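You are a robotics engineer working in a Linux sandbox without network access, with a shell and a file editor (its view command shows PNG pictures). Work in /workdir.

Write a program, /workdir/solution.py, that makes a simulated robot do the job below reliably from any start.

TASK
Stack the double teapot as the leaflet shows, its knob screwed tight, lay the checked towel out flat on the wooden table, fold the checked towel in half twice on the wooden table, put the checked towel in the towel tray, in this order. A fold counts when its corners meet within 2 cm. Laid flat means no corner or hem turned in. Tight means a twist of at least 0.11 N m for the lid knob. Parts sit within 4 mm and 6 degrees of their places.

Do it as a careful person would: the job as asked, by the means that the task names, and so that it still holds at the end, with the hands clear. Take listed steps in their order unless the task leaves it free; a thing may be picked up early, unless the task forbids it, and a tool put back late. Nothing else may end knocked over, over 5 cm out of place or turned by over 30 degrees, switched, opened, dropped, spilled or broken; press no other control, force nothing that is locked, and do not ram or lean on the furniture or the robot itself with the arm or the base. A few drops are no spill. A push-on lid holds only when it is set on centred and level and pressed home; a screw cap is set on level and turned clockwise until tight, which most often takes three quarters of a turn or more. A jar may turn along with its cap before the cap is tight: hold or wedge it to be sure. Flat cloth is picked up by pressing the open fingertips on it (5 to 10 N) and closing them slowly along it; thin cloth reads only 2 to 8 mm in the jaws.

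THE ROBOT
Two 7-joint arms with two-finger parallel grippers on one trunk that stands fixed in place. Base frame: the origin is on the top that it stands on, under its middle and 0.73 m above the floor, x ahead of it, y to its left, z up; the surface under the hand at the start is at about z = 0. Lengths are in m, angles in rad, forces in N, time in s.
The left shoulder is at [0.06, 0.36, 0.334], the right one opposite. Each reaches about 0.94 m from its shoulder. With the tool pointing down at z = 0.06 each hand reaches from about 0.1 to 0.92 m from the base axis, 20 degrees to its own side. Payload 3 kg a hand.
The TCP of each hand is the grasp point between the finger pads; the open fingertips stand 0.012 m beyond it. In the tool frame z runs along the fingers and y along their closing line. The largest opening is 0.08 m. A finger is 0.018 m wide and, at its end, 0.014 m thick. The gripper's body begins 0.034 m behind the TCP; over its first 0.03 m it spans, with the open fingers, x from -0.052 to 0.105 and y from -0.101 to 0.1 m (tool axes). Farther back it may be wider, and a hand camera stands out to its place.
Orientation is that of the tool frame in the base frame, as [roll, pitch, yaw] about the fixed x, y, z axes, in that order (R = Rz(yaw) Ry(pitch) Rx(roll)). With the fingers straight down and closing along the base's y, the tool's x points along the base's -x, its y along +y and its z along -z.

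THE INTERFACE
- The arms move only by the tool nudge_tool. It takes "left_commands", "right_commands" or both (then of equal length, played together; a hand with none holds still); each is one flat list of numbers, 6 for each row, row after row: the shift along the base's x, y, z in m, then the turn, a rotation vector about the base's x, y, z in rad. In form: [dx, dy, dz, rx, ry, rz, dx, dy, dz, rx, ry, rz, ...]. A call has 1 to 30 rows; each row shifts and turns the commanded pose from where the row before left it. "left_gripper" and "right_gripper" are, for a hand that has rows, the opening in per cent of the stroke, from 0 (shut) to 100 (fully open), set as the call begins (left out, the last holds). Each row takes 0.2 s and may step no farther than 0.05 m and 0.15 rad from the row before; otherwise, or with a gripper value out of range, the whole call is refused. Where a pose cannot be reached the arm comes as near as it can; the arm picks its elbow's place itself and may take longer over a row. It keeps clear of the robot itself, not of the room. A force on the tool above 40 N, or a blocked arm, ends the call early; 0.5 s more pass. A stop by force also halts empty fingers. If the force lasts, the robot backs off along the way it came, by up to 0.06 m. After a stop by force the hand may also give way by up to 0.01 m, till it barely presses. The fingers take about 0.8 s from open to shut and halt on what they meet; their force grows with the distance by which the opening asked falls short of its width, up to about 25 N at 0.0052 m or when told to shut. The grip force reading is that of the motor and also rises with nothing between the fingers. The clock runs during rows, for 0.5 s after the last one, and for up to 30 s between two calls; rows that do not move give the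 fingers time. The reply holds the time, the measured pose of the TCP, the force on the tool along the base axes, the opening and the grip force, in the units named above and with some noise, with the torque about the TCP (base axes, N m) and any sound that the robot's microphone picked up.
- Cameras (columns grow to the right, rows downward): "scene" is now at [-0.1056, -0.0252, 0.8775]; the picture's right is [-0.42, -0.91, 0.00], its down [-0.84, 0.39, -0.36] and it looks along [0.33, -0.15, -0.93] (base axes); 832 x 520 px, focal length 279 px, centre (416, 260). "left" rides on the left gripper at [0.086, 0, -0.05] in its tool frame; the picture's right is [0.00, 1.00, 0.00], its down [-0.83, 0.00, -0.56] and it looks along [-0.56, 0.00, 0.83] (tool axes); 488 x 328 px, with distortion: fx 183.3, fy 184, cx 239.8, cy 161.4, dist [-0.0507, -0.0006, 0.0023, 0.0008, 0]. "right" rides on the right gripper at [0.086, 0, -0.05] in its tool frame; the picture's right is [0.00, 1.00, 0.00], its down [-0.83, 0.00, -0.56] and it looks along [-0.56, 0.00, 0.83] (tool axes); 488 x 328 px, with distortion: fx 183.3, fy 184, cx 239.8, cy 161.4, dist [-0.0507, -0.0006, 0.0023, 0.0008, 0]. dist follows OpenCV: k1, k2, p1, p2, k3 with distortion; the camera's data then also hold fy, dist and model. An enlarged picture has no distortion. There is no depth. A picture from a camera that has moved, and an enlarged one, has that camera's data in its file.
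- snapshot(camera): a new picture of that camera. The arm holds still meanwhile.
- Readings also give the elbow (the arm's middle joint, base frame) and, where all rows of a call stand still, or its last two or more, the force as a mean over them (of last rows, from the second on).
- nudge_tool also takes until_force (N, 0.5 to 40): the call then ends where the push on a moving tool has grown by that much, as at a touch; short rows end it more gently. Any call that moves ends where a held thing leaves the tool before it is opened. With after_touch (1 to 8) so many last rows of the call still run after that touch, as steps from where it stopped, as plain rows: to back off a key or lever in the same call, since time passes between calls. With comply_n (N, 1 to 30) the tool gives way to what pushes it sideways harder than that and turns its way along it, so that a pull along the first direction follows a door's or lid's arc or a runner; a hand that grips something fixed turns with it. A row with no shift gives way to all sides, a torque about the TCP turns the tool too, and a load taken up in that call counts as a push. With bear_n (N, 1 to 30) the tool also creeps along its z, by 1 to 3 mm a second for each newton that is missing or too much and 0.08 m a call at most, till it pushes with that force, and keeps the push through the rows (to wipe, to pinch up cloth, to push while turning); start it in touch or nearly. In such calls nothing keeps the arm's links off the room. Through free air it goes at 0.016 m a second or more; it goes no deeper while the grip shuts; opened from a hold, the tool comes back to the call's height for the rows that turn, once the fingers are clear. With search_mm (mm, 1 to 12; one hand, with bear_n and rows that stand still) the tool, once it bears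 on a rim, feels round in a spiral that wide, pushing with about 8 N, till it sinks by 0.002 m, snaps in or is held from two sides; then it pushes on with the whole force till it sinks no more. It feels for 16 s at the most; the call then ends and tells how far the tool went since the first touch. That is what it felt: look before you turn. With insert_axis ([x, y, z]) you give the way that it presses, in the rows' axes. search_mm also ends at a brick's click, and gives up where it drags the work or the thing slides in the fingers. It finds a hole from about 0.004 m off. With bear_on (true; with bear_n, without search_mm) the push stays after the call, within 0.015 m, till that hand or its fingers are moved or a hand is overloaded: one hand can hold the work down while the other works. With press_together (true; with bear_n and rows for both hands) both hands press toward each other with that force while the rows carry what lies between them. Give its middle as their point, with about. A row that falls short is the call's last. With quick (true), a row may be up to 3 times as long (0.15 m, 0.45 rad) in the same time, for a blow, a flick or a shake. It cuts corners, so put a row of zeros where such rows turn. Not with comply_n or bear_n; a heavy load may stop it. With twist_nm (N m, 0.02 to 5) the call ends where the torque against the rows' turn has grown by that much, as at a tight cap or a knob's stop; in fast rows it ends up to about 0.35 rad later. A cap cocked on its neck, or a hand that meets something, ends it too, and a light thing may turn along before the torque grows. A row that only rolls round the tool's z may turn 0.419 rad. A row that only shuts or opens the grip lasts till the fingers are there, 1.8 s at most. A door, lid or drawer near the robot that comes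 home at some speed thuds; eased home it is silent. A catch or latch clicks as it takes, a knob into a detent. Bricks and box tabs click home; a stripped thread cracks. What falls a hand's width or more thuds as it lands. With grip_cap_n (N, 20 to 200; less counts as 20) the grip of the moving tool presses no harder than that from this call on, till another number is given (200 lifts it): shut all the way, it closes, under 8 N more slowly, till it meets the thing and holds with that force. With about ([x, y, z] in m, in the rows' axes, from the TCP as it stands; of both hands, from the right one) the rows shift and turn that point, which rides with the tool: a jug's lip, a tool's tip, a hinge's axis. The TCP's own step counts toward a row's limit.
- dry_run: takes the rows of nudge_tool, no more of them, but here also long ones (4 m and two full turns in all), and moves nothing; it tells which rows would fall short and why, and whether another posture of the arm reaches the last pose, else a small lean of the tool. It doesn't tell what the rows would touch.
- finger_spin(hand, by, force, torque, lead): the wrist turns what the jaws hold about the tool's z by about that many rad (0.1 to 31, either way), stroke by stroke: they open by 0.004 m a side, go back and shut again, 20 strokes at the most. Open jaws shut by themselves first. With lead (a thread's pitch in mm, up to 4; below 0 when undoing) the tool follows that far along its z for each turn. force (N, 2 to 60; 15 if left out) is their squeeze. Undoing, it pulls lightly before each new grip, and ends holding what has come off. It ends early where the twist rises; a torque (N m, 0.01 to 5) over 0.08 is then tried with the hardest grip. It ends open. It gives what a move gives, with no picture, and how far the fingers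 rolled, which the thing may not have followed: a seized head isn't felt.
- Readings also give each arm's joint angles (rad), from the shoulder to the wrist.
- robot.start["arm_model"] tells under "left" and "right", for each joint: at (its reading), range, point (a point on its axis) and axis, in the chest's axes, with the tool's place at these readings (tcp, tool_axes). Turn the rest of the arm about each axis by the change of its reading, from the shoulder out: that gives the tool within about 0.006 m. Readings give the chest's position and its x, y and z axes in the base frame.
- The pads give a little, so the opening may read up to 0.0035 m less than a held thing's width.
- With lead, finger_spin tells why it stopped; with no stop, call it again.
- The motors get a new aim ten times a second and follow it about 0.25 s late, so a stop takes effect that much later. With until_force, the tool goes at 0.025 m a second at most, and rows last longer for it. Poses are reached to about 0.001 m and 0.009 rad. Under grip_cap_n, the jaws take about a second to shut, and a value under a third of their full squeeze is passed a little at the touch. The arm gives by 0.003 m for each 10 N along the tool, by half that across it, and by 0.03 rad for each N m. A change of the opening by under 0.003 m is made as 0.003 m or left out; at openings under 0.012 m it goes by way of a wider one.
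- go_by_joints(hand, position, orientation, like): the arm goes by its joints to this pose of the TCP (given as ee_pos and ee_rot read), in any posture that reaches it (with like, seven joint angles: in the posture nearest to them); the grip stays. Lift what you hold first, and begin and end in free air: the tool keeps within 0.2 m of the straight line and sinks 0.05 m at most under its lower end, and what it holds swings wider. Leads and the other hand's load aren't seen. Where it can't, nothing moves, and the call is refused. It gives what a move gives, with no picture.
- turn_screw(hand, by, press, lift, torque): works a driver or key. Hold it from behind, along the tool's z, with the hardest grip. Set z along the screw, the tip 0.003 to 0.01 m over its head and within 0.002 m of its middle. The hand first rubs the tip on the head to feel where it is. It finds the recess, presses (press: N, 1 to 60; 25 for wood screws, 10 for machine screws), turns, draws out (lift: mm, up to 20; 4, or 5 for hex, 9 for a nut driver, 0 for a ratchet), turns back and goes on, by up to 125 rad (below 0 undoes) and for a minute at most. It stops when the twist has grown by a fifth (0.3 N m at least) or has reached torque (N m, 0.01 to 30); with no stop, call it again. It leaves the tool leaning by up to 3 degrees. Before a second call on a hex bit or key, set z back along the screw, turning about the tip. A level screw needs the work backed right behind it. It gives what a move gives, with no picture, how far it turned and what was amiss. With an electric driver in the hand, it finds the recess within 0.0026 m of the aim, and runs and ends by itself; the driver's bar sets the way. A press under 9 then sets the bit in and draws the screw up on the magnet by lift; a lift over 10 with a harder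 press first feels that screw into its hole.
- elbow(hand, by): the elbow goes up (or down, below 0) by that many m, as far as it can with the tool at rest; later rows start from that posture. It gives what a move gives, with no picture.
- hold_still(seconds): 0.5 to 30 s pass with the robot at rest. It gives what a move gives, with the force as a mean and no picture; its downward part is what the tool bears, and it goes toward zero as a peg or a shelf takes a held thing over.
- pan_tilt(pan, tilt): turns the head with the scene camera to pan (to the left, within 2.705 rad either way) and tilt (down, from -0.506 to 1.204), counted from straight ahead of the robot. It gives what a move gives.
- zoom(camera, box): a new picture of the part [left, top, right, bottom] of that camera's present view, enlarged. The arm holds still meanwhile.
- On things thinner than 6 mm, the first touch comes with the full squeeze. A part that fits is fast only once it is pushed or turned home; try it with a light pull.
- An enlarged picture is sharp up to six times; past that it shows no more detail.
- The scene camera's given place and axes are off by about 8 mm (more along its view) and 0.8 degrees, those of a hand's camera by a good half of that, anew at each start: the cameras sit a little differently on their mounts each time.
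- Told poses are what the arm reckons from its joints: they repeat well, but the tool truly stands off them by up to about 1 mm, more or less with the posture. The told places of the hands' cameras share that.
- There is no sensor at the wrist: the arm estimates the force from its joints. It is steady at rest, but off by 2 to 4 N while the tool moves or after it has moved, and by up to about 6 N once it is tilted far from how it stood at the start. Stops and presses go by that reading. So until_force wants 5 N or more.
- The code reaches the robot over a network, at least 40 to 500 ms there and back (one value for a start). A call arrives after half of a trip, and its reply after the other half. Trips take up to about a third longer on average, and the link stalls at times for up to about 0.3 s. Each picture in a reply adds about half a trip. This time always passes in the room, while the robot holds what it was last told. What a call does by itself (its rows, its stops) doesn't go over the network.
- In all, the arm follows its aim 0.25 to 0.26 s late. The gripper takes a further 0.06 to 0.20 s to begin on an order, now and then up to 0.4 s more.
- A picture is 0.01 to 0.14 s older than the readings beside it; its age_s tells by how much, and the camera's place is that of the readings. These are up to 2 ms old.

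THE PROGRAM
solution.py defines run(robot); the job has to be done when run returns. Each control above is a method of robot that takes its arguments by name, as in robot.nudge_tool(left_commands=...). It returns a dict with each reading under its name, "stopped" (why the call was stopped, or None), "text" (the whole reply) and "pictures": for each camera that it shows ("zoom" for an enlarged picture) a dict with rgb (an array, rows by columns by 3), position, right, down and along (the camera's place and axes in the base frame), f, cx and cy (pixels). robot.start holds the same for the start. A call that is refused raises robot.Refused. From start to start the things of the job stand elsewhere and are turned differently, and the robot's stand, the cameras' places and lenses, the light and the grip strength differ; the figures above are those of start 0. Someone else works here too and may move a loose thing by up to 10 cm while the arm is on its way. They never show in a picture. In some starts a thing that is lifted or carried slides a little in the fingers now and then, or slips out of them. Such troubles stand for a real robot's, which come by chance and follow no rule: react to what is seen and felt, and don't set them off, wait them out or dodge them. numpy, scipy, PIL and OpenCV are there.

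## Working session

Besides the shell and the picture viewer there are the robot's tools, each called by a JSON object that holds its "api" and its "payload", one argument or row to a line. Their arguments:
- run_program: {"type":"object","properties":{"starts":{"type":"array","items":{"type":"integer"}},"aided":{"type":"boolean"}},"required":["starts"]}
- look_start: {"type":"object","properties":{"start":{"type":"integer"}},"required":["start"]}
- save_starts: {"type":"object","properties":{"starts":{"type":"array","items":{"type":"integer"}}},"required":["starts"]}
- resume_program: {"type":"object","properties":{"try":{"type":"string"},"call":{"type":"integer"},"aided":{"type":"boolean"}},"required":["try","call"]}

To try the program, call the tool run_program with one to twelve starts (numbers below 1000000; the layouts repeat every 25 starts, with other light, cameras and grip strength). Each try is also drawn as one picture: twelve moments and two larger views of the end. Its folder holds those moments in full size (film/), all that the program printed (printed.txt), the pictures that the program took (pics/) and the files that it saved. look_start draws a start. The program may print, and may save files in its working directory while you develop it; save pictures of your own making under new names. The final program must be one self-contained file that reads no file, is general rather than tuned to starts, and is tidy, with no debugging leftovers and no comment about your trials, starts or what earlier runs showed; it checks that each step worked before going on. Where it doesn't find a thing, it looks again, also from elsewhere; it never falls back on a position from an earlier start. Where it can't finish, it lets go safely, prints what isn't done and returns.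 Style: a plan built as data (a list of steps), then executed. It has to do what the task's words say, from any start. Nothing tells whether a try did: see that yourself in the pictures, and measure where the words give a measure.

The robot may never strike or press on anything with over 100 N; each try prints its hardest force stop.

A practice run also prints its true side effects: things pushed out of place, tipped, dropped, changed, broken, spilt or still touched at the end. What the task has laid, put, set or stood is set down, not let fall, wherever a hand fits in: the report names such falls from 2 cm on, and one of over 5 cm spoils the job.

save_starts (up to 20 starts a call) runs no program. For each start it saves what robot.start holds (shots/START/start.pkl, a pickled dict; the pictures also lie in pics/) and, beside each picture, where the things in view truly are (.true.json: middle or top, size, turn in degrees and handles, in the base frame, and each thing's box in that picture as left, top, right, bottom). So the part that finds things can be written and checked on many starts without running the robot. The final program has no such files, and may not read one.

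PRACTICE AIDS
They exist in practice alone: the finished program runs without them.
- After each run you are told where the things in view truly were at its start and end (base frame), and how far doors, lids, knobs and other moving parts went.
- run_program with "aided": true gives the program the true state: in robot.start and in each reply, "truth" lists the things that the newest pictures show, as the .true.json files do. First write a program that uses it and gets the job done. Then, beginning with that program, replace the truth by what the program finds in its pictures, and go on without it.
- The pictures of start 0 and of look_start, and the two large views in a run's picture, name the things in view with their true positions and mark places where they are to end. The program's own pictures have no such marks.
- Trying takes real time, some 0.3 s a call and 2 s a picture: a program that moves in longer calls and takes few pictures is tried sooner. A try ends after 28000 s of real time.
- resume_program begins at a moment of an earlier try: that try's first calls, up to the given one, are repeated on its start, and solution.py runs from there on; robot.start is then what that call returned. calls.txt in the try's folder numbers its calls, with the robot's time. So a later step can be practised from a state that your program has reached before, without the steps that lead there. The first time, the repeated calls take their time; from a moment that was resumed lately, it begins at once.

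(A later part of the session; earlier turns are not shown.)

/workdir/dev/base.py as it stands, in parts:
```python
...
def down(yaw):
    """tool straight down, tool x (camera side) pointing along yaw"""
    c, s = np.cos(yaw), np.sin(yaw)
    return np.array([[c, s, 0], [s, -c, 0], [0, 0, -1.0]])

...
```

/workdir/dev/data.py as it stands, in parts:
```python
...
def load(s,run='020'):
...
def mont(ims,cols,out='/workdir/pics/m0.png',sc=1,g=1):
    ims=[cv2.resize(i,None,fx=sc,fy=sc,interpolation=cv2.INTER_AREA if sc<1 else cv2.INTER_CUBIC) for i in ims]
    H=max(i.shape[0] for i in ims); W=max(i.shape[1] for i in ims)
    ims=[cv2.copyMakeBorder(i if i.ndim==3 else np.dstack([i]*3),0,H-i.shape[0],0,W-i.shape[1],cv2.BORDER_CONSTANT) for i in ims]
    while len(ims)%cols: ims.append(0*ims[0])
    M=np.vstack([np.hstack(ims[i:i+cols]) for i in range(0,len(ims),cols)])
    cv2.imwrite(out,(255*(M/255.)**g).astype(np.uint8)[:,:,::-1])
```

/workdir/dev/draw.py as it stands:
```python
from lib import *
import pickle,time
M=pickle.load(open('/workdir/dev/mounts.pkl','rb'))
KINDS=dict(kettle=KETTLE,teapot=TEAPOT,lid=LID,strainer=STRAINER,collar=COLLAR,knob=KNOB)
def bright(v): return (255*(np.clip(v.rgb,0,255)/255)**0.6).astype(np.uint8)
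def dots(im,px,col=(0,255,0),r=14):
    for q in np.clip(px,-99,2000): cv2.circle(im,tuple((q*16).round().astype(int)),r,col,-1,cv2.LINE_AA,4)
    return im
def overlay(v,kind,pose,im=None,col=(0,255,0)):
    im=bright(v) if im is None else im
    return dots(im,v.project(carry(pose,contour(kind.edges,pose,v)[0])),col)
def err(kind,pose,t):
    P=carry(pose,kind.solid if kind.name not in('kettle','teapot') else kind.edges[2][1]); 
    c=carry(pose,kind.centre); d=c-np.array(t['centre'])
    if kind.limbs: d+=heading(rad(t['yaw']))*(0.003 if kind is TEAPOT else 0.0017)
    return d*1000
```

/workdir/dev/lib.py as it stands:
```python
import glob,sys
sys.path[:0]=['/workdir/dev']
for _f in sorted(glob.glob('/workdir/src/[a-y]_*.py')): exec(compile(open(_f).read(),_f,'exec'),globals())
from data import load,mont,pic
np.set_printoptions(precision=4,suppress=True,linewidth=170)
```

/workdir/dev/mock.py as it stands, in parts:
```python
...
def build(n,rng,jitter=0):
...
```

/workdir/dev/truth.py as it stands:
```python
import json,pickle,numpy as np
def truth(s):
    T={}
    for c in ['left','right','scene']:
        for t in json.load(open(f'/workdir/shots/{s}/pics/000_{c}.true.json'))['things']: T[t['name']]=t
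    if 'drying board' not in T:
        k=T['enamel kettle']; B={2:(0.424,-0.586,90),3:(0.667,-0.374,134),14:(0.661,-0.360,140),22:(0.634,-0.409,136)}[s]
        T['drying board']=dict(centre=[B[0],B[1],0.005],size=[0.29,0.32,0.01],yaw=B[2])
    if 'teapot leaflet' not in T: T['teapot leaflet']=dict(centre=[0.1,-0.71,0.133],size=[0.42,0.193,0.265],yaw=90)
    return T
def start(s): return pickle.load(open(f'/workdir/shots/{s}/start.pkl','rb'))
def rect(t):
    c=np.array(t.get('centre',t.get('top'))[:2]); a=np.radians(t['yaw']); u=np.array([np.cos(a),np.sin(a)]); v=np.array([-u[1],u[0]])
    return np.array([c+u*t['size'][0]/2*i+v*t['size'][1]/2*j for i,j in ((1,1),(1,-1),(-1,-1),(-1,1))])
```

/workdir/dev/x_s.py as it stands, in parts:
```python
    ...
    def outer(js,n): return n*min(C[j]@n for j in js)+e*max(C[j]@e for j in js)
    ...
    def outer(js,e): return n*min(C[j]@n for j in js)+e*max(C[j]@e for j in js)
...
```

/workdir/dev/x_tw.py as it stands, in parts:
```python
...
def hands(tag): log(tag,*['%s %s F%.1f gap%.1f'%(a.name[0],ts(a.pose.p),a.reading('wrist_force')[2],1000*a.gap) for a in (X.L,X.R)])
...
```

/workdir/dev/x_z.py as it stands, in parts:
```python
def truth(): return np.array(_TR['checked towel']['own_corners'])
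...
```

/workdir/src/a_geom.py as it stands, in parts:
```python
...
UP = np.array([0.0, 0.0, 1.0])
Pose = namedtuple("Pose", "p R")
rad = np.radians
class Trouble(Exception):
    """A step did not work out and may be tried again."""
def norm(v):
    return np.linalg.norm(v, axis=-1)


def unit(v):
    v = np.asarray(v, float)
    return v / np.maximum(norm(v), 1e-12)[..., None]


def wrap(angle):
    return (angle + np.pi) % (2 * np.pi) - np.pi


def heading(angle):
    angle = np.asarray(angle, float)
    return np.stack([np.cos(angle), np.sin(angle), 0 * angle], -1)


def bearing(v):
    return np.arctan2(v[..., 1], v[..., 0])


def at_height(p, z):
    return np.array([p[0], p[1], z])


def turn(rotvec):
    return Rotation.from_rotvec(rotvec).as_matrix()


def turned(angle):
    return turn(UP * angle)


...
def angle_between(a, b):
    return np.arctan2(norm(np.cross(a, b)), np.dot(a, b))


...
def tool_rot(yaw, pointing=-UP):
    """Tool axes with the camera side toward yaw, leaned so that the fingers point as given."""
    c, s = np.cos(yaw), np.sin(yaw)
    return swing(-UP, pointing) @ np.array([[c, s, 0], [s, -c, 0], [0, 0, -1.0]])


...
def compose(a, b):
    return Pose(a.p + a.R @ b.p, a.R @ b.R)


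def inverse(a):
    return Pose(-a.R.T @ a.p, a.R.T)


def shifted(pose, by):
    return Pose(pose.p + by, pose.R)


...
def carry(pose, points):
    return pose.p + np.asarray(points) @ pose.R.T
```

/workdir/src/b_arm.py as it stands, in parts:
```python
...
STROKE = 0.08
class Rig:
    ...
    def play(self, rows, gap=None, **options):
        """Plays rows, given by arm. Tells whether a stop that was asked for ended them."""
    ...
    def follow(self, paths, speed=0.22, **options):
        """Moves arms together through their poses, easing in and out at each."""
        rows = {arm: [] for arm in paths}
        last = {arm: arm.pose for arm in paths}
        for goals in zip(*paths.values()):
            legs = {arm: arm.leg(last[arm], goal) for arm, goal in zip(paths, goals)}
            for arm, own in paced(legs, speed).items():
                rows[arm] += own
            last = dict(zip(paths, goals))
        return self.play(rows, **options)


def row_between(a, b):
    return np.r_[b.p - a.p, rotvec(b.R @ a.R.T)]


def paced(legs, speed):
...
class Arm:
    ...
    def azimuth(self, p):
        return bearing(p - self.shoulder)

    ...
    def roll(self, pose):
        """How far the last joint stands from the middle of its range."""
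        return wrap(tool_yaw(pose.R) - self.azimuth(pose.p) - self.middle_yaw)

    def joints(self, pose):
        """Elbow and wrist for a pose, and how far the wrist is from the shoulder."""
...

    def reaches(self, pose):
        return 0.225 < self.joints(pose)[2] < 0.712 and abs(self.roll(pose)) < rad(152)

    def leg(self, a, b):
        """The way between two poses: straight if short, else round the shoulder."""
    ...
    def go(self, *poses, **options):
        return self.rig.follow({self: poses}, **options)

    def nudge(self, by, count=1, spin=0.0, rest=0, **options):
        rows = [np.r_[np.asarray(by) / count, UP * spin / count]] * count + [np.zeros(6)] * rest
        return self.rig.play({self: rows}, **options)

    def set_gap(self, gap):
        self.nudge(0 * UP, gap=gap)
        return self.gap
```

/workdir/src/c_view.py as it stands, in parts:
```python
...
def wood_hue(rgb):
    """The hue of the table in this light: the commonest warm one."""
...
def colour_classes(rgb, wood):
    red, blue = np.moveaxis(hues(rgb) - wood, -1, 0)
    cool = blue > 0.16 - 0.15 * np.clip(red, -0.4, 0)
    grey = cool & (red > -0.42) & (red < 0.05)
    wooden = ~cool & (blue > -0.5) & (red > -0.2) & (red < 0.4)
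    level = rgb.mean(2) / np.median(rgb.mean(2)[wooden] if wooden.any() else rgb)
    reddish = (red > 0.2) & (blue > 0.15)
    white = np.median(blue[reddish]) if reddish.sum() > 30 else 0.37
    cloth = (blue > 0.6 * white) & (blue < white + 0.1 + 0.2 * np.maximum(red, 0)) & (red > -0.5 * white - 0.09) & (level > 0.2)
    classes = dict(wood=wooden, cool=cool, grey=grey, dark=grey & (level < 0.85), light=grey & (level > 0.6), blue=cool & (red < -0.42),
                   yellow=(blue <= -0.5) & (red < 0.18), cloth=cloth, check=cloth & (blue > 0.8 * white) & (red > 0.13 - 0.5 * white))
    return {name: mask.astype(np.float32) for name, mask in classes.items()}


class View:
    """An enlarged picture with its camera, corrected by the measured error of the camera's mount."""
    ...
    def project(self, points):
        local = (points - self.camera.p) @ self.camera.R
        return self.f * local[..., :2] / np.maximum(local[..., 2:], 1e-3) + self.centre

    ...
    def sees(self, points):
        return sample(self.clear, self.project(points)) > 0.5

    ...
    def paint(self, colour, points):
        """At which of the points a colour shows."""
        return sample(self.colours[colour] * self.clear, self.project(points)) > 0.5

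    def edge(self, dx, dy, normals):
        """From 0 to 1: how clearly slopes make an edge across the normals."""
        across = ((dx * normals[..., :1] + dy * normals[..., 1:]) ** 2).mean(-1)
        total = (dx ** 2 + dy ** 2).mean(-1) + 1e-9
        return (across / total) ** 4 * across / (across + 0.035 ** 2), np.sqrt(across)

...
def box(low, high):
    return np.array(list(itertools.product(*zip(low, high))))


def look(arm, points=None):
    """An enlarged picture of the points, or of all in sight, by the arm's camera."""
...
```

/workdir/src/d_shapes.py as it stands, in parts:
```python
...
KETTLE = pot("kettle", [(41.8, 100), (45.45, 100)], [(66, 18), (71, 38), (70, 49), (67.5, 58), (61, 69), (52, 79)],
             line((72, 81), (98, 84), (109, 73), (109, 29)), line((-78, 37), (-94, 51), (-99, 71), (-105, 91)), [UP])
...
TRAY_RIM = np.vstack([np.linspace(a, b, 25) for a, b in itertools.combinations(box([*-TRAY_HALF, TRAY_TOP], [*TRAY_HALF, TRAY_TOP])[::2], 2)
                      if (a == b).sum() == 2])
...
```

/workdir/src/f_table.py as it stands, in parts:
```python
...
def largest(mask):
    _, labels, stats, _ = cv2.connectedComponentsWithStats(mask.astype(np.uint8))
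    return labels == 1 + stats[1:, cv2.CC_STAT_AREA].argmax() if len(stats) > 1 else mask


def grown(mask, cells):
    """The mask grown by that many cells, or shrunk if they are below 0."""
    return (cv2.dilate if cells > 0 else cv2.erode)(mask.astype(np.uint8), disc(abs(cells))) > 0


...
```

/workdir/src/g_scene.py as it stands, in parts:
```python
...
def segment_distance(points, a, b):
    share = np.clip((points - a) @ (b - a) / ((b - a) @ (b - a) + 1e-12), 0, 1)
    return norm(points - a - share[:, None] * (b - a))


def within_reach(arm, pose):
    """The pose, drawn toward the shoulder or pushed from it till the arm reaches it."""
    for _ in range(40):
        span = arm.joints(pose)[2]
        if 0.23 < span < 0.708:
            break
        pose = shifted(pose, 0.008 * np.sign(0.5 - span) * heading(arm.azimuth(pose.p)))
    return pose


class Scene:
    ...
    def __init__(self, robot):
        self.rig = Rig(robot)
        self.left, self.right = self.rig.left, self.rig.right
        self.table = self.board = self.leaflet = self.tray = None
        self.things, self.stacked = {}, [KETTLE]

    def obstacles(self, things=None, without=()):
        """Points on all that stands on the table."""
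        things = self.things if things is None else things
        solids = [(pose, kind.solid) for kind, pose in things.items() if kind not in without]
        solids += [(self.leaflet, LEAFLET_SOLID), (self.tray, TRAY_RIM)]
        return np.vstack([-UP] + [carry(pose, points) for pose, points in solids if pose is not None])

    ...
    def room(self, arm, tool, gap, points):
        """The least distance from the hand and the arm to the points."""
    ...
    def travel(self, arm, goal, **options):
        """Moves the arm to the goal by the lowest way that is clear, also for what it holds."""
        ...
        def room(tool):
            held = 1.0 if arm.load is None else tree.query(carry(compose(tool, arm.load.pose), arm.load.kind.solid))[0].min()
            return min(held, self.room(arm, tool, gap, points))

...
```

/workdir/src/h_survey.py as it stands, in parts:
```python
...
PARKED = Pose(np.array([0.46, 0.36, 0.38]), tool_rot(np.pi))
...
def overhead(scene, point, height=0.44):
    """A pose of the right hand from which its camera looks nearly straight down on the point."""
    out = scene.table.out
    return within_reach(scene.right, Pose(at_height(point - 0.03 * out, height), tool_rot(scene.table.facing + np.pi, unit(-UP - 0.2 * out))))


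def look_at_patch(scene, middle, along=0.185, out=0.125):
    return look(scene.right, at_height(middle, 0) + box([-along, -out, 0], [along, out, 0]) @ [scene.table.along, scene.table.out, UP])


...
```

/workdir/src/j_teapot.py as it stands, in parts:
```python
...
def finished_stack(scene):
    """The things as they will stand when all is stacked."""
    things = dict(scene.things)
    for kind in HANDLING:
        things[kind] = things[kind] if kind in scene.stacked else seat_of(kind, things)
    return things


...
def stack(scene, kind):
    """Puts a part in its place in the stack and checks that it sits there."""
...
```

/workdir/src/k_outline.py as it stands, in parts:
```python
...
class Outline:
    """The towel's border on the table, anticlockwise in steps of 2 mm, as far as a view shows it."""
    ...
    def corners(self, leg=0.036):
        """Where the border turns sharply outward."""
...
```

```bash
cd /workdir && cat dev/t_tw.py; cat > dev/t_hem.py <<'E'
import sys; sys.path.insert(0,'/workdir/dev')
from lib import *
import pickle
M=pickle.load(open('/workdir/dev/mounts.pkl','rb'))
ims=[]
for s in range(25,37):
    D=load(s); v=View(D['towel'],np.array(M[s]),wood_hue(D['wide']['rgb'])); C=np.array(D['T']['towel']['own_corners'])
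    o=Outline(v,C.mean(0),0.3); cs=o.corners(); out=[]
    for a,b in zip(cs,cs[1:]+cs[:1]):
        i,j=[norm(o.points-c.p).argmin() for c in (a,b)]; P=np.roll(o.points,-i,0)[:(j-i)%len(o.points)]
        d=np.cross(unit(b.p-a.p),P-a.p)[:,2]
        out.append('c%d-c%d %d dev %.0f..%.0f rough %.1f a%.0f'%(norm(C-a.p).argmin(),norm(C-b.p).argmin(),1000*norm(a.p-b.p),1000*d.min(),1000*d.max(),1000*(d-np.polyval(np.polyfit(np.arange(len(d)),d,1),np.arange(len(d)))).std(),np.degrees(a.angle)))
    print(s,*out,sep=' | ')
    im=D['towel']['rgb'].copy(); cv2.polylines(im,[v.project(o.points).round().astype(np.int32)],True,(0,255,0),1); ims.append(im)
mont(ims[:6],3,g=0.8)
E
python dev/t_hem.py
```

```text
from draw import *
ims=[]
def show(v,o,cs):
    im=dots(bright(v),v.project(o.points[o.seen]),(0,255,0),8); dots(im,v.project(o.points[~o.seen]),(0,0,255),8)
    for c in cs: dots(im,v.project(c.p[None]),(255,255,0),50)
    return cv2.resize(im,(488,328))
if __name__=='__main__':
  for s in range(25,37):
    D=load(s); wood=wood_hue(D['wide']['rgb']); v=View(D['towel'],M[s],wood); C=np.array(D['T']['towel']['own_corners'])
    o=Outline(v,C.mean(0),0.35); cs=o.corners()
    print(s,'%.4f'%o.area,o.whole,[(int(np.degrees(c.angle)),int(norm(C-c.p).argmin()),int(1000*norm((C-c.p)[:,:2]).min())) for c in cs])
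    if s%3==0: ims.append(show(v,o,cs))
  for s in (1,3,7,21):
    fs=sorted(glob.glob(f'/workdir/runs/035_start{s}/pics/*zoom.png')); 
    fs=[f for f in fs if pic(f)['rgb'].shape[1]==488]; wood=wood_hue(cv2.imread(f'/workdir/runs/035_start{s}/pics/000_right.png')[:,:,::-1])
    for f in fs:
        P=pic(f); v=View(P,np.zeros(6),wood); m=v.on_plane(np.array([244.,100]),0)
        try: o=Outline(v,m,0.12,0.001)
        except Trouble as t: print(t); continue
        cs=o.corners(0.024); ims.append(show(v,o,cs))
  mont(ims[:16],4,sc=0.6)
25 | c3-c0 280 dev -4..4 rough 1.7 a97 | c0-c1 262 dev -12..4 rough 3.3 a95 | c1-c2 304 dev -38..0 rough 8.4 a116 | c2-c3 163 dev -7..0 rough 1.7 a126
26 | c3-c0 276 dev -3..5 rough 1.6 a98 | c0-c1 270 dev -12..4 rough 3.3 a100 | c1-c2 305 dev -32..0 rough 7.1 a98 | c2-c3 164 dev -8..0 rough 1.9 a125
27 | c0-c1 267 dev -11..4 rough 3.5 a98 | c1-c2 303 dev -33..0 rough 7.5 a102 | c2-c3 168 dev -7..0 rough 1.9 a128 | c3-c0 277 dev -2..6 rough 1.8 a94
28 | c3-c0 278 dev -4..4 rough 1.6 a98 | c0-c1 269 dev -13..4 rough 3.2 a95 | c1-c2 300 dev -30..0 rough 6.9 a102 | c2-c3 167 dev -9..0 rough 1.9 a124
29 | c0-c1 272 dev -14..3 rough 3.5 a97 | c1-c2 305 dev -30..0 rough 6.8 a99 | c2-c3 164 dev -7..0 rough 1.9 a128 | c3-c0 280 dev -4..3 rough 1.8 a95
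30 | c3-c0 279 dev -5..4 rough 1.6 a98 | c0-c1 270 dev -11..5 rough 3.5 a99 | c1-c2 303 dev -31..0 rough 7.1 a98 | c2-c3 166 dev -8..0 rough 1.9 a126
31 | c0-c1 267 dev -12..5 rough 3.4 a97 | c1-c2 306 dev -32..0 rough 7.2 a101 | c2-c3 162 dev -7..0 rough 1.8 a128 | c3-c0 280 dev -5..3 rough 1.6 a96
32 | c0-c1 271 dev -12..4 rough 3.4 a97 | c1-c2 306 dev -33..0 rough 7.4 a94 | c2-c3 163 dev -8..0 rough 1.8 a128 | c3-c0 278 dev -4..4 rough 1.8 a98
33 | c0-c0 69 dev -2..9 rough 3.8 a120 | c0-c1 270 dev -15..4 rough 3.5 a100 | c1-c2 301 dev -30..0 rough 7.1 a101 | c2-c3 166 dev -8..0 rough 2.1 a124 | c3-c0 214 dev -1..15 rough 3.5 a97
34 | c3-c0 280 dev -5..3 rough 1.5 a96 | c0-c1 268 dev -13..4 rough 3.5 a101 | c1-c2 302 dev -31..0 rough 7.0 a101 | c2-c3 165 dev -8..0 rough 1.9 a124
35 | c0-c1 267 dev -12..5 rough 3.3 a91 | c1-c2 309 dev -33..0 rough 7.5 a101 | c2-c3 159 dev -6..0 rough 1.8 a130 | c3-c0 279 dev -3..6 rough 2.0 a96
36 | c0-c1 263 dev -10..5 rough 3.2 a98 | c1-c2 305 dev -36..0 rough 7.9 a109 | c2-c3 163 dev -8..0 rough 1.7 a127 | c3-c0 278 dev -3..3 rough 1.5 a99
```

View /workdir/pics/m0.png

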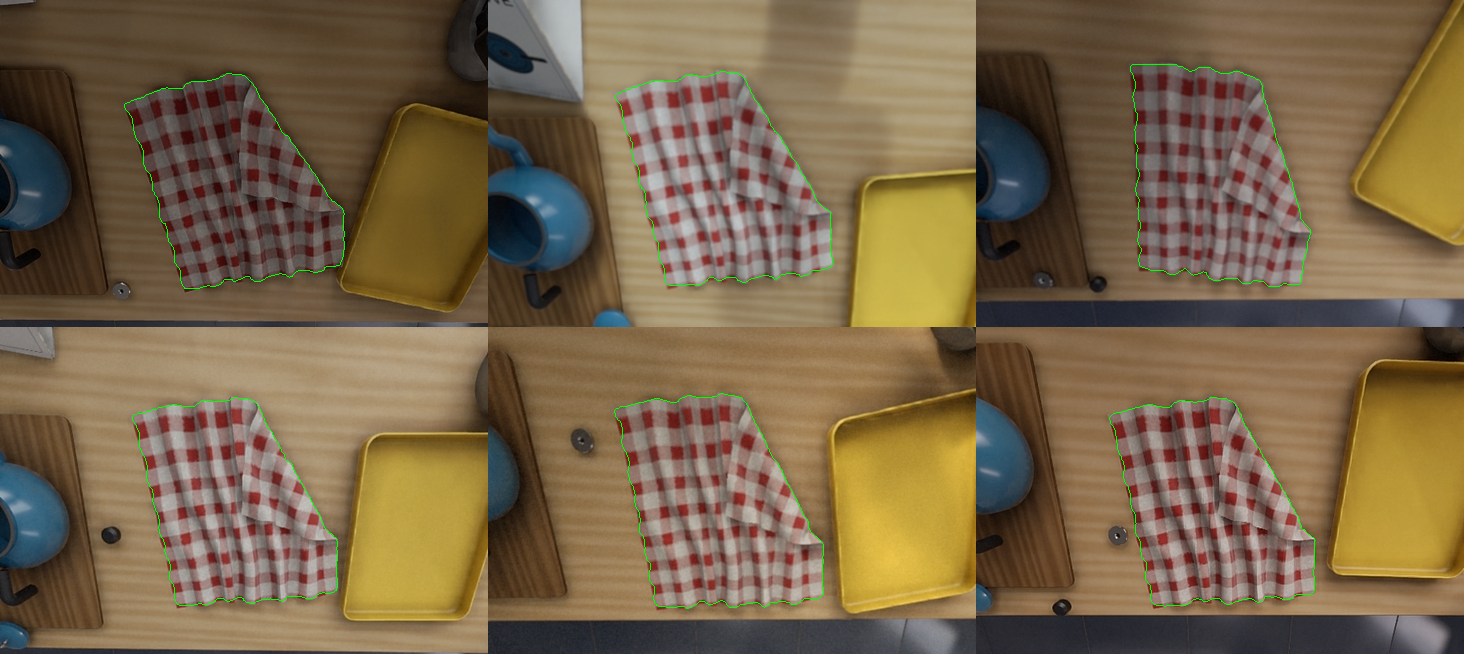

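```bash
cd /workdir && python - <<'E'
import re
p='src/c_view.py'; s=open(p).read()
old="    classes = dict(wood=wooden"
new="    cloth |= (red > 0.2) & (blue > 0.22 * white) & (blue < white + 0.3) & (level > 0.15)\n    classes = dict(wood=wooden"
assert old in s; open(p,'w').write(s.replace(old,new))
E
python dev/t_hem.py
```

```text
25 | c3-c0 285 dev -6..2 rough 1.1 a97 | c0-c1 260 dev -9..6 rough 2.8 a102 | c1-c2 306 dev -39..0 rough 8.6 a116 | c2-c3 163 dev -7..0 rough 1.7 a126
26 | c3-c0 277 dev -2..3 rough 1.0 a97 | c0-c1 271 dev -12..3 rough 3.2 a101 | c1-c2 305 dev -32..0 rough 7.1 a100 | c2-c3 164 dev -8..0 rough 1.9 a125
27 | c0-c1 269 dev -12..2 rough 3.2 a101 | c1-c2 302 dev -32..0 rough 7.3 a102 | c2-c3 168 dev -7..0 rough 1.9 a128 | c3-c0 279 dev -2..4 rough 1.1 a94
28 | c3-c0 280 dev -5..2 rough 1.1 a98 | c0-c1 267 dev -11..3 rough 2.8 a104 | c1-c2 301 dev -31..0 rough 7.2 a105 | c2-c3 167 dev -9..0 rough 1.9 a124
29 | c0-c1 271 dev -12..2 rough 3.0 a102 | c1-c2 306 dev -31..0 rough 6.9 a100 | c2-c3 165 dev -8..0 rough 1.9 a128 | c3-c0 282 dev -4..2 rough 1.0 a97
30 | c3-c0 282 dev -5..2 rough 1.0 a98 | c0-c1 270 dev -11..3 rough 2.9 a104 | c1-c2 303 dev -31..0 rough 7.2 a100 | c2-c3 166 dev -8..0 rough 1.8 a126
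31 | c3-c0 278 dev -3..3 rough 1.1 a96 | c0-c1 268 dev -11..2 rough 3.0 a105 | c1-c2 308 dev -33..0 rough 7.4 a103 | c2-c3 161 dev -8..0 rough 1.7 a128
32 | c3-c0 278 dev -3..4 rough 1.1 a99 | c0-c1 272 dev -9..4 rough 2.8 a102 | c1-c2 311 dev -35..0 rough 7.9 a95 | c2-c3 162 dev -8..0 rough 1.8 a128
33 | c0-c0 74 dev -1..9 rough 3.4 a122 | c0-c1 270 dev -12..3 rough 2.9 a101 | c1-c2 303 dev -32..0 rough 7.4 a102 | c2-c3 166 dev -8..0 rough 2.1 a123 | c3-c0 210 dev -1..15 rough 2.7 a96
34 | c3-c0 282 dev -3..2 rough 0.9 a96 | c0-c1 271 dev -13..3 rough 3.0 a100 | c1-c2 302 dev -31..0 rough 7.0 a103 | c2-c3 165 dev -8..0 rough 1.9 a124
35 | c0-c1 267 dev -10..5 rough 3.0 a97 | c1-c2 310 dev -34..0 rough 7.7 a103 | c2-c3 159 dev -6..0 rough 1.8 a130 | c3-c0 279 dev -3..5 rough 1.5 a96
36 | c0-c1 265 dev -10..3 rough 2.7 a100 | c1-c2 305 dev -36..0 rough 7.9 a109 | c2-c3 163 dev -8..0 rough 1.7 a127 | c3-c0 279 dev -2..2 rough 0.9 a99
```

View /workdir/pics/m0.png

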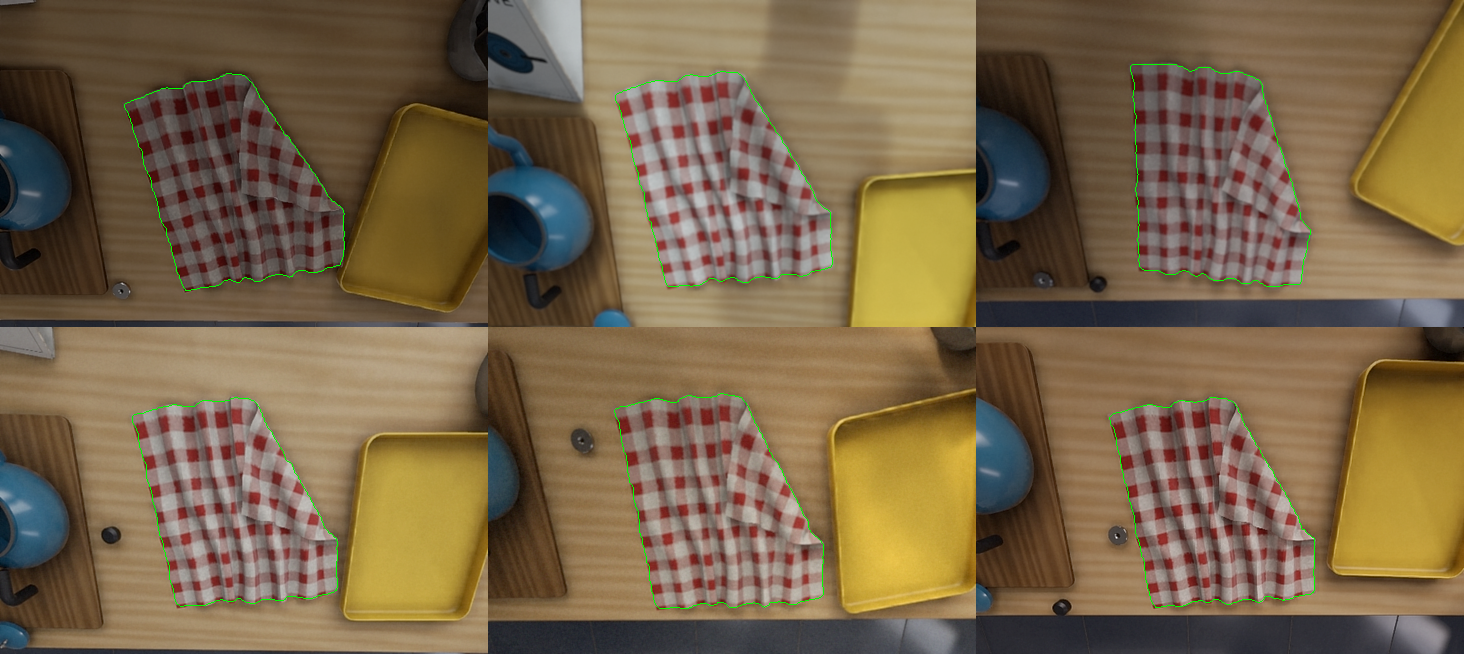

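```bash
cd /workdir && cat > src/k_outline.py <<'E'
# ---------------------------------------------------------------- seeing the towel

LONG, SHORT = 0.39, 0.29
STEP = 0.002


class Outline:
    """The towel's border, anticlockwise in even steps, as far as a view shows it."""

    def __init__(self, view, middle, reach, cell=0.0015, height=0.003):
        axis = np.arange(-reach, reach, cell)
        points = at_height(middle, height) + np.stack(np.meshgrid(axis, axis, [0.0]), -1)[:, :, 0]
        checks = grown(view.paint("check", points), -0.002 / cell)
        mask = view.paint("cloth", points) & grown(checks, 0.03 / cell)
        for cells in (-1, 3, -2):
            mask = grown(mask, cells * round(0.0015 / cell))
        mask = largest(mask)
        if mask.sum() * cell ** 2 < 0.001:
            raise Trouble("the towel is not in view")
        border = max(cv2.findContours(mask.astype(np.uint8), cv2.RETR_EXTERNAL, cv2.CHAIN_APPROX_NONE)[0], key=len)[::-1, 0]
        line = gaussian_filter1d(points[border[:, 1], border[:, 0]] * [1, 1, 0], 0.002 / cell, axis=0, mode="wrap")
        run = np.r_[0, np.cumsum(norm(np.diff(line, axis=0)))]
        picks = np.searchsorted(run, np.arange(0, run[-1], STEP))
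        clear = grown(np.pad(view.sees(points)[1:-1, 1:-1], 1), -0.005 / cell)
        self.points, self.seen = line[picks], clear[border[picks, 1], border[picks, 0]]
        self.area, self.middle = cv2.contourArea(border) * cell ** 2, points[mask].mean(0) * [1, 1, 0]

    def between(self, first, last):
        return np.roll(self.points, -first, 0)[:(last - first) % len(self.points)]

    def tip(self, index):
        """The corner near a point of the border: where the lines of its two legs cross."""
        legs = [self.points[(index + side * np.arange(4, 20)) % len(self.points)] for side in (1, -1)]
        (a, u), (b, v) = [(leg.mean(0), unit(leg[8:].mean(0) - leg[:8].mean(0))) for leg in legs]
        crossing = np.cross(u, v)[2]
        return a + u * np.cross(b - a, v)[2] / crossing if crossing > 0.5 else self.points[index]

    def farthest(self, direction):
        return int(np.where(self.seen, self.points @ direction, -np.inf).argmax())

    def corners(self):
        """Where the border turns sharply outward."""
        ahead, behind = (unit(np.roll(self.points, -side * 18, 0) - self.points) for side in (1, -1))
        angles = np.arctan2(np.cross(ahead, behind)[:, 2], (ahead * behind).sum(1)) % (2 * np.pi)
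        return np.flatnonzero((angles == minimum_filter1d(angles, 36, mode="wrap")) & (angles < rad(118)) & self.seen)

    def hems(self):
        """The short sides that lie stretched out, smoothest first, each as its two corners in clockwise order."""
        found = []
        for first, last in itertools.permutations(self.corners(), 2):
            ends, points = np.array([self.tip(last), self.tip(first)]), self.between(first, last)
            roughness = np.cross(unit(ends[1] - ends[0]), points - ends[0])[:, 2].std()
            if abs(norm(ends[1] - ends[0]) - SHORT) < 0.025 and roughness < 0.006:
                found.append((roughness + 0.2 * abs(norm(ends[1] - ends[0]) - SHORT), ends))
        return [ends for _, ends in sorted(found, key=lambda hem: hem[0])]

    def quadrangle(self, along):
        """The four corners, anticlockwise from the one that lies back along the direction and to its right."""
        angle = rad(cv2.minAreaRect(self.points[:, :2].astype(np.float32))[2])
        angle = bearing(along) + wrap(4 * (angle - bearing(along))) / 4
        return np.array([self.tip(self.farthest(heading(angle + rad(45 + 90 * i)))) for i in (2, 3, 0, 1)])

    def misfit(self, corners):
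        """How far the border is from the figure with these corners, and the corners from the border."""
        sides = np.min([segment_distance(self.points, a, b) for a, b in zip(corners, np.roll(corners, 1, 0))], axis=0)
        return max(sides.max(), cKDTree(self.points).query(corners)[0].max())


def sides_of(corners):
    """The lengths of a quadrangle's sides, from its first corner on."""
    return norm(np.roll(corners, -1, 0) - corners)


def see_towel(scene, reach=0.25):
    """The towel's whole outline from above; also looks for it where it is not expected."""
    table = scene.table
    scene.travel(scene.left, PARKED, gap=STROKE)
    places = [scene.towel + a * table.along + b * table.out for a, b in ((0, 0), (-0.2, 0), (0.1, -0.15))]
    for height in (0.24 + reach / 2, 0.46, 0.46, 0.46):
        scene.travel(scene.right, overhead(scene, scene.towel, height), gap=STROKE)
        view = look_at_patch(scene, scene.towel, reach, reach)
        try:
            outline = Outline(view, scene.towel, 1.4 * reach)
        except Trouble:
            places.append(places.pop(0))
            scene.towel, reach = places[0], 0.35
            continue
        scene.towel, reach = outline.middle, max(reach, 0.3)
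        if outline.seen.all():
            return outline
    raise Trouble("the towel is not wholly in view")


def border_below(arm, point, reach=0.06):
    """The towel's border near a point, as the arm's own camera sees it."""
    return Outline(look(arm, at_height(point, 0) + box([-reach, -reach, 0], [reach, reach, 0])), point, reach, 0.001)


E
cat > src/l_cloth.py <<'E'
# ---------------------------------------------------------------- handling cloth

TIPS, PINCH = 0.012, 0.05
CLOTH_GAP = 0.0012


def level(v):
    return unit(at_height(v, 0))


def leaning(direction, angle):
    return np.sin(angle) * direction - np.cos(angle) * UP


def grip_at(point, camera, lean=0.0):
    """The hand with its fingertips on a point of the table, its camera on the given side and its fingers leaning that way."""
    pointing = leaning(camera, lean)
    return Pose(at_height(point, 0.002) - TIPS * pointing, tool_rot(bearing(camera), pointing))


def workable(scene, arm, grip, points):
    poses = [grip, shifted(grip, UP * 0.05)]
    return all(arm.reaches(pose) and scene.room(arm, pose, PINCH, points) > 0.008 for pose in poses)


def persist(action, *arguments, **options):
    """Repeats a move that a jolt of force on the cloth has cut short."""
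    for _ in range(2):
        try:
            return action(*arguments, **options)
        except Trouble:
            continue
    return action(*arguments, **options)


def approach(scene, grips, gap=PINCH):
    """Brings the hands over their grips, and checks that the towel's border lies under them as it was seen."""
    for arm in sorted(grips, key=lambda arm: arm is scene.left):
        scene.travel(arm, shifted(grips[arm], UP * 0.05), gap=gap)
    for arm, grip in grips.items():
        border = border_below(arm, grip.p)
        points = border.points[border.seen]
        if len(points) < 10 or np.median(cKDTree(scene.outline.points).query(points)[0]) > 0.007:
            raise Trouble("the towel is no longer where it was")
    scene.rig.follow({arm: [shifted(grip, UP * 0.022)] for arm, grip in grips.items()})


def press_on(arm, grip, layers=1):
    """Lowers the fingertips till they bear on the cloth."""
    def lower(force):
        drop = arm.pose.p[2] - grip.p[2] + 0.007
        arm.nudge(-UP * drop, int(drop / 0.003) + 1, until_force=force)

    for force in (5, 6, 7):
        persist(lower, force)
        if arm.pose.p[2] < grip.p[2] + 0.002 + 0.002 * layers:
            return
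    raise Trouble("the fingers met something above the towel")


def pinch(scene, grips, layers=1):
    """Presses the open fingertips on the cloth, closes them all at once and checks that each hand has some."""
    for arm, grip in grips.items():
        press_on(arm, grip, layers)
    persist(scene.rig.play, {arm: [np.r_[-UP * 0.001, 0, 0, 0]] for arm in grips})
    persist(scene.rig.play, {arm: [np.zeros(6)] for arm in grips}, gap=0)
    scene.rig.play({arm: [np.r_[UP * 0.006, 0, 0, 0]] * 2 for arm in grips})
    check_held(grips)


def check_held(arms):
    if any(arm.gap < CLOTH_GAP for arm in arms):
        raise Trouble("the towel is not between the fingers")


def let_lie(scene, arms, gap, by=0 * UP):
    """Opens the fingers and lifts them off the cloth."""
    scene.rig.play({arm: [np.r_[by / 2, 0, 0, 0]] * 2 + [np.zeros(6)] for arm in arms}, gap=gap)
    scene.rig.follow({arm: [within_reach(arm, shifted(arm.pose, UP * 0.07))] for arm in arms}, speed=0.1)


def slide(scene, grip, by):
    """Slides the towel over the table under the right hand's fingertips."""
    arm = scene.right
    scene.travel(arm, shifted(grip, UP * 0.03), gap=PINCH)
    press_on(arm, grip, 4)
    goal = shifted(arm.pose, by - UP * 0.0005)
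    persist(arm.go, goal, speed=0.04)
    arm.go(within_reach(arm, shifted(arm.pose, UP * 0.05)), speed=0.1)
    scene.towel = scene.towel + by


class Hold:
    """The hands that hold the towel, moved as one; way is the level direction in which they will lay it down."""

    def __init__(self, scene, arms, way=None, slack=0.0):
        self.rig, self.middle = scene.rig, np.mean([arm.pose.p for arm in arms], axis=0)
        self.way = np.cross(UP, level(arms[1].pose.p - arms[0].pose.p)) if way is None else way
        frame = inverse(self.frame(self.middle, self.way, 0))
        self.hands = {arm: compose(frame, shifted(arm.pose, slack / 2 * unit(self.middle - arm.pose.p))) for arm in arms}

    @staticmethod
    def frame(middle, way, lean):
        return Pose(middle, turned(bearing(way)) @ turn([0, rad(lean), 0]))

    def poses(self, middle, way, lean=0):
        """The hands' poses; with a lean, in degrees, their fingers trail behind."""
        return {arm: compose(self.frame(middle, way, lean), own) for arm, own in self.hands.items()}

    def reaches(self, *stop):
        return all(arm.reaches(pose) for arm, pose in self.poses(*stop).items())

    def move(self, *stops, speed=0.12):
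        poses = [self.poses(*stop) for stop in stops]
        self.rig.follow({arm: [each[arm] for each in poses] for arm in self.hands}, speed=speed)
        check_held(self.hands)

    def drape(self, end, way, length, leans=(0, 0), drag=0.015, speed=0.08):
        """Lets the hanging cloth touch down with its lower end and lays it out behind the hands."""
        top = at_height(end - (length + drag) * way, length + 0.02)
        lean = next((lean for lean in range(leans[0], 70, 10) if self.reaches(top, way, lean)), leans[0])
        self.move((top, way, lean))
        self.move((end - (drag + 0.02) * way + UP * 0.015, way, leans[1]), speed=speed)
        self.move((end, way, leans[1]), speed=0.05)


E
cat > src/m_towel.py <<'E'
# ---------------------------------------------------------------- the towel

def lane(scene):
    """How far along the table the middle of the free strip between tray and board lies."""
    along, kettle = scene.table.along, scene.things[KETTLE].p
    last = kettle @ along - KETTLE.radius - 0.011
    first = last - 0.4 if scene.tray is None else (carry(scene.tray, TRAY_RIM) @ along).max()
    return min((first + last) / 2, last - 0.205)


def in_lane(scene, back, height):
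    """The point of the lane that is so far back from the table's edge."""
    return lane(scene) * scene.table.along + (scene.table.edge - back) * scene.table.out + UP * height


def look_at_towel(scene, reach=0.25):
    scene.outline = see_towel(scene, reach)
    return scene.outline.quadrangle(scene.table.along)


def is_rectangle(scene, corners, width, depth, slack):
    sides = sides_of(corners)
    return np.abs(sides - [width, depth] * 2).max() < slack and scene.outline.misfit(corners) < slack


def hem_grips(scene, ends, points):
    """Grips across a hem at both of its corners, or None if the hands cannot work there."""
    across = level(ends[1] - ends[0])
    inward, grips = np.cross(across, UP), {}
    for arm, corner, outward in ((scene.left, ends[0], -across), (scene.right, ends[1], across)):
        options = (grip_at(corner + 0.015 * inward - 0.016 * outward, outward, rad(lean)) for lean in (0, 8, 15))
        grips[arm] = next((grip for grip in options if workable(scene, arm, grip, points)), None)
    return None if None in grips.values() else grips


def bring_hem_to_hand(scene, ends, points):
    """Slides the towel by the shortest way to where both hands can take the hem."""
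    table, across = scene.table, level(ends[1] - ends[0])
    inward = np.cross(across, UP)
    shifts = [a * table.along + b * table.out for a in np.arange(-0.14, 0.06, 0.02) for b in np.arange(-0.1, 0.11, 0.02)]
    for by in sorted(shifts, key=norm):
        moved = ends + by + 0.015 * unit(by)
        if (moved @ table.out).max() < table.edge - 0.005 and hem_grips(scene, ends + by, points) and hem_grips(scene, moved, points):
            for camera in (inward, -inward):
                grip = grip_at(ends.mean(0) + 0.035 * inward, camera)
                if all(workable(scene, scene.right, shifted(grip, way), points) for way in (0 * by, moved[0] - ends[0])):
                    return slide(scene, grip, moved[0] - ends[0])
    raise Trouble("the towel's hem is out of reach")


def take_hem(scene):
    """Takes a short side of the towel by its corners."""
    points = scene.obstacles()
    for _ in range(4):
        hems = [ends for ends in scene.outline.hems() if level(ends[1] - ends[0]) @ scene.table.along > -0.5]
        if not hems:
            raise Trouble("no short side of the towel lies open")
        grips = hem_grips(scene, hems[0], points)
        if grips:
            approach(scene, grips)
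            return pinch(scene, grips)
        bring_hem_to_hand(scene, hems[0], points)
        look_at_towel(scene)
    raise Trouble("the towel's hem is out of reach")


def lay_flat(scene):
    """Hangs the towel from a short side and lays it out toward the table's edge."""
    table, arms = scene.table, (scene.left, scene.right)
    if scene.towel is None:
        scene.towel = in_lane(scene, 0.2, 0)
    if is_rectangle(scene, look_at_towel(scene), SHORT, LONG, 0.012):
        return
    take_hem(scene)
    hold = Hold(scene, arms, slack=0.002)
    halfway = unit(hold.way + table.out)
    hold.move((in_lane(scene, 0.13, 0.2), halfway), (in_lane(scene, 0.06, 0.41), table.out, 10), speed=0.15)
    hold.drape(in_lane(scene, 0.05, 0.045), table.out, LONG - 0.02, (35, -10), speed=0.12)
    let_lie(scene, arms, 0.07, 0.02 * table.out)
    scene.towel = in_lane(scene, 0.21, 0)
    if not is_rectangle(scene, look_at_towel(scene), SHORT, LONG, 0.012):
        raise Trouble("the towel does not lie flat")


TUNE = dict(unshear=1.0, bias=-0.004, lift=0.04, z=0.018, inset=0.014, drag2=0.015, aside=0.0, wr=0.06)


def fold_once(scene):
    """Lifts the flat towel by the middles of its long sides and lays it down doubled."""
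    table, arms = scene.table, (scene.left, scene.right)
    corners = scene.outline.quadrangle(table.along)
    ends = (corners[[0, 1]] + corners[[3, 2]]) / 2
    lengthwise = level(corners[2] + corners[3] - corners[0] - corners[1])
    ends += np.outer(TUNE["unshear"] * (ends.mean(0) - ends) @ lengthwise + TUNE["bias"], lengthwise)
    across = level(ends[1] - ends[0])
    grips = {arm: grip_at(end + side * 0.014 * across, -across) for arm, end, side in zip(arms, ends, (1, -1))}
    approach(scene, grips)
    pinch(scene, grips)
    hold = Hold(scene, arms)
    hold.move((at_height(hold.middle, 0.22), hold.way), speed=0.1)
    hold.drape(in_lane(scene, 0.04, 0.025), table.out, LONG / 2, (10, 0))
    let_lie(scene, arms, PINCH)
    scene.towel = in_lane(scene, 0.13, 0)
    if not is_rectangle(scene, look_at_towel(scene, 0.19), SHORT + 0.005, 0.185, 0.02):
        raise Trouble("the first fold is not neat")


def fold_twice(scene):
    """Raises a ridge across the doubled towel from its crease, takes that at both ends and lays the towel down in four."""
    table, arms = scene.table, (scene.left, scene.right)
    corners = scene.outline.quadrangle(table.along)
    hem, crease = corners[:2].mean(0), corners[2:].mean(0)
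    outward = level(crease - hem)
    hem = hem + TUNE["aside"] * np.cross(outward, UP)
    grips = {scene.left: grip_at(crease - 0.02 * outward, outward, rad(-12)), scene.right: grip_at(hem + TUNE["inset"] * outward, -outward, rad(-12))}
    approach(scene, grips, 0.07)
    scene.right.go(shifted(grips[scene.right], UP * 0.045 - 0.02 * outward), gap=TUNE["wr"])
    pinch(scene, {scene.left: grips[scene.left]}, 3)
    span = grips[scene.left].p - grips[scene.right].p
    scene.left.go(shifted(scene.left.pose, UP * TUNE["lift"]), speed=0.06)
    peek(scene.right)
    scene.right.go(shifted(grips[scene.right], UP * 0.035), Pose(at_height(grips[scene.right].p, TUNE["z"]), grips[scene.right].R), speed=0.08)
    peek(scene.right)
    scene.right.set_gap(0)
    check_held(arms)
    scene.rig.follow({arm: [Pose(at_height(grips[arm].p, 0.07), arm.pose.R)] for arm in arms}, speed=0.06)
    hold = Hold(scene, arms)
    hold.move((at_height(hold.middle, 0.17), hold.way), speed=0.08)
    peek(scene.right)
    end = at_height(hold.middle + 0.06 * hold.way, 0.028)
    hold.drape(end, hold.way, SHORT / 2, drag=TUNE["drag2"], speed=0.06)
    let_lie(scene, arms, PINCH)
    scene.towel = at_height(end - 0.07 * hold.way, 0)
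    if not is_rectangle(scene, look_at_towel(scene, 0.14), 0.14, 0.185, 0.02):
        raise Trouble("the second fold is not neat")


def peek(arm):
    pass


E
python - <<'E'
p='/workdir/src/b_arm.py'; s=open(p).read()
s=s.replace('''        return self.play(rows, **options)


def row_between''','''        self.play(rows, **options)
        for arm, goal in last.items():
            if norm(arm.pose.p - goal.p) > 0.015:
                raise Trouble("the %s arm falls short" % arm.name)


def row_between''')
s=s.replace('''    def reaches(self, pose):
        return 0.225 < self.joints(pose)[2] < 0.712 and abs(self.roll(pose)) < rad(152)
''','''    def strain(self, pose):
        """1 where the arm would be stretched too far, -1 where it would be cramped or its elbow swing far back, else 0."""
        elbow, _, span = self.joints(pose)
        return int(span > 0.712) - int(span < 0.215 or (elbow - self.shoulder) @ heading(self.azimuth(pose.p)) < -0.165)

    def reaches(self, pose):
        return not self.strain(pose) and abs(self.roll(pose)) < rad(152)
''')
open(p,'w').write(s)
p='/workdir/src/g_scene.py'; s=open(p).read()
s=s.replace('''    for _ in range(40):
        span = arm.joints(pose)[2]
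        if 0.23 < span < 0.708:
            break
        pose = shifted(pose, 0.008 * np.sign(0.5 - span) * heading(arm.azimuth(pose.p)))
    return pose
''','''    step = -0.008 * arm.strain(pose) * heading(arm.azimuth(pose.p))
    for _ in range(40):
        if not arm.strain(pose):
            break
        pose = shifted(pose, step)
    return pose
''')
s=s.replace("self.table = self.board = self.leaflet = self.tray = None","self.table = self.board = self.leaflet = self.tray = self.towel = self.outline = None")
open(p,'w').write(s)
E
cat > dev/t_lay.py <<'E'
from mock import *
for n in range(25):
    b,sc=build(n,np.random.default_rng(0)); sc.things=finished_stack(sc); C=np.array(truth(n)['checked towel']['own_corners'])*[1,1,0]; pts=sc.obstacles(); ends=C[[0,3]]
    g=hem_grips(sc,ends,pts); out=''
    if not g:
        lib.slide=lambda s,grip,by:by
        try: by=bring_hem_to_hand(sc,ends,pts); out='slide %d %d'%(1000*by@sc.table.along,1000*by@sc.table.out); g=hem_grips(sc,ends+by,pts)
        except Trouble as t: print(n,t); continue
    for a,p in g.items(): sc.rig.state[a.name+'_ee_pos']=p.p+UP*0.012; sc.rig.state[a.name+'_ee_rot']=Rotation.from_matrix(p.R).as_euler('xyz')
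    h=Hold(sc,(sc.left,sc.right)); T=sc.table; top=at_height(in_lane(sc,0.05,0)-0.385*T.out,0.39); lean=next((l for l in range(35,70,10) if h.reaches(top,T.out,l)),None)
    stops=[(h.middle,h.way),(in_lane(sc,0.13,0.2),unit(h.way+T.out)),(in_lane(sc,0.06,0.41),T.out,10),(top,T.out,lean or 35),(in_lane(sc,0.085,0.06),T.out,-10)]
    res=[]
    for a,b_ in zip(stops,stops[1:]):
        A,B=h.poses(*a),h.poses(*b_); r=[]
        for arm in A:
            P=[arm.leg(A[arm],B[arm])(u) for u in np.linspace(0,1,15)]
            r.append('%d%s'%(1000*min(sc.room(arm,p,0.003,pts) for p in P),'' if all(arm.reaches(p) for p in P) else '!%d/%d/%d'%(1000*min(arm.joints(p)[2] for p in P),1000*max(arm.joints(p)[2] for p in P),1000*min((arm.joints(p)[0]-arm.shoulder)@T.out for p in P))))
        res.append(','.join(r))
    print(n,out,[int(np.degrees(angle_between(p.R[:,2],-UP))+.5) for p in g.values()],'hang lean',lean,*res)
E
cd dev && python t_lay.py
```

```text
0  [0, 0] hang lean 35 60,11 100,66 100,100 42,20
1  [0, 8] hang lean 35 47,8 100,81 100,100 43,30
2 slide -54 0 [8, 15] hang lean 55 52,44 100,72 100,72 72,35
3  [0, 0] hang lean 35 60,39 100,73 100,100 59,18
4  [0, 0] hang lean 35 60,48 100,76 100,100 59,17
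5  [0, 0] hang lean 35 60,20 100,73 100,100 59,21
6  [0, 15] hang lean 35 29,31 100,99 100,100 53,40
7  [0, 0] hang lean 35 60,18 100,76 100,100 38,21
8 slide -35 0 [0, 0] hang lean 35 60,25 100,68 100,100 58,20
9 slide -30 -30 [0, 8] hang lean 35 60,19 100,80 100,100 33,29
10 slide -70 70 [8, 15] hang lean 55 52,30 100,85 100,89 46,46
11  [0, 8] hang lean 35 60,27 100,87 100,100 39,29
12  [0, 15] hang lean 35 60,44 100,100 100,100 59,45
13  [0, 8] hang lean 35 60,32 100,82 100,100 52,29
14  [0, 8] hang lean 35 60,42 100,100 100,100 59,47
15  [0, 15] hang lean 35 16,30 100,100 100,100 59,41
16 slide -74 24 [8, 15] hang lean 55 52,44 100,81 100,81 72,61
17  [0, 0] hang lean 35 50,28 100,78 100,100 57,21
18 slide -35 0 [0, 15] hang lean 35 34,44 100,100 100,100 59,61
19  [0, 8] hang lean 35 60,52 100,100 100,100 64,62
20  [0, 0] hang lean 35 50,26 100,87 100,100 59,33
21  [0, 0] hang lean 35 60,22 100,78 100,100 59,21
22  [0, 0] hang lean 35 50,31 100,89 100,100 59,30
23  [0, 15] hang lean 35 52,44 100,100 100,100 59,42
24 slide -72 48 [8, 15] hang lean 55 52,44 100,88 100,88 72,46
```

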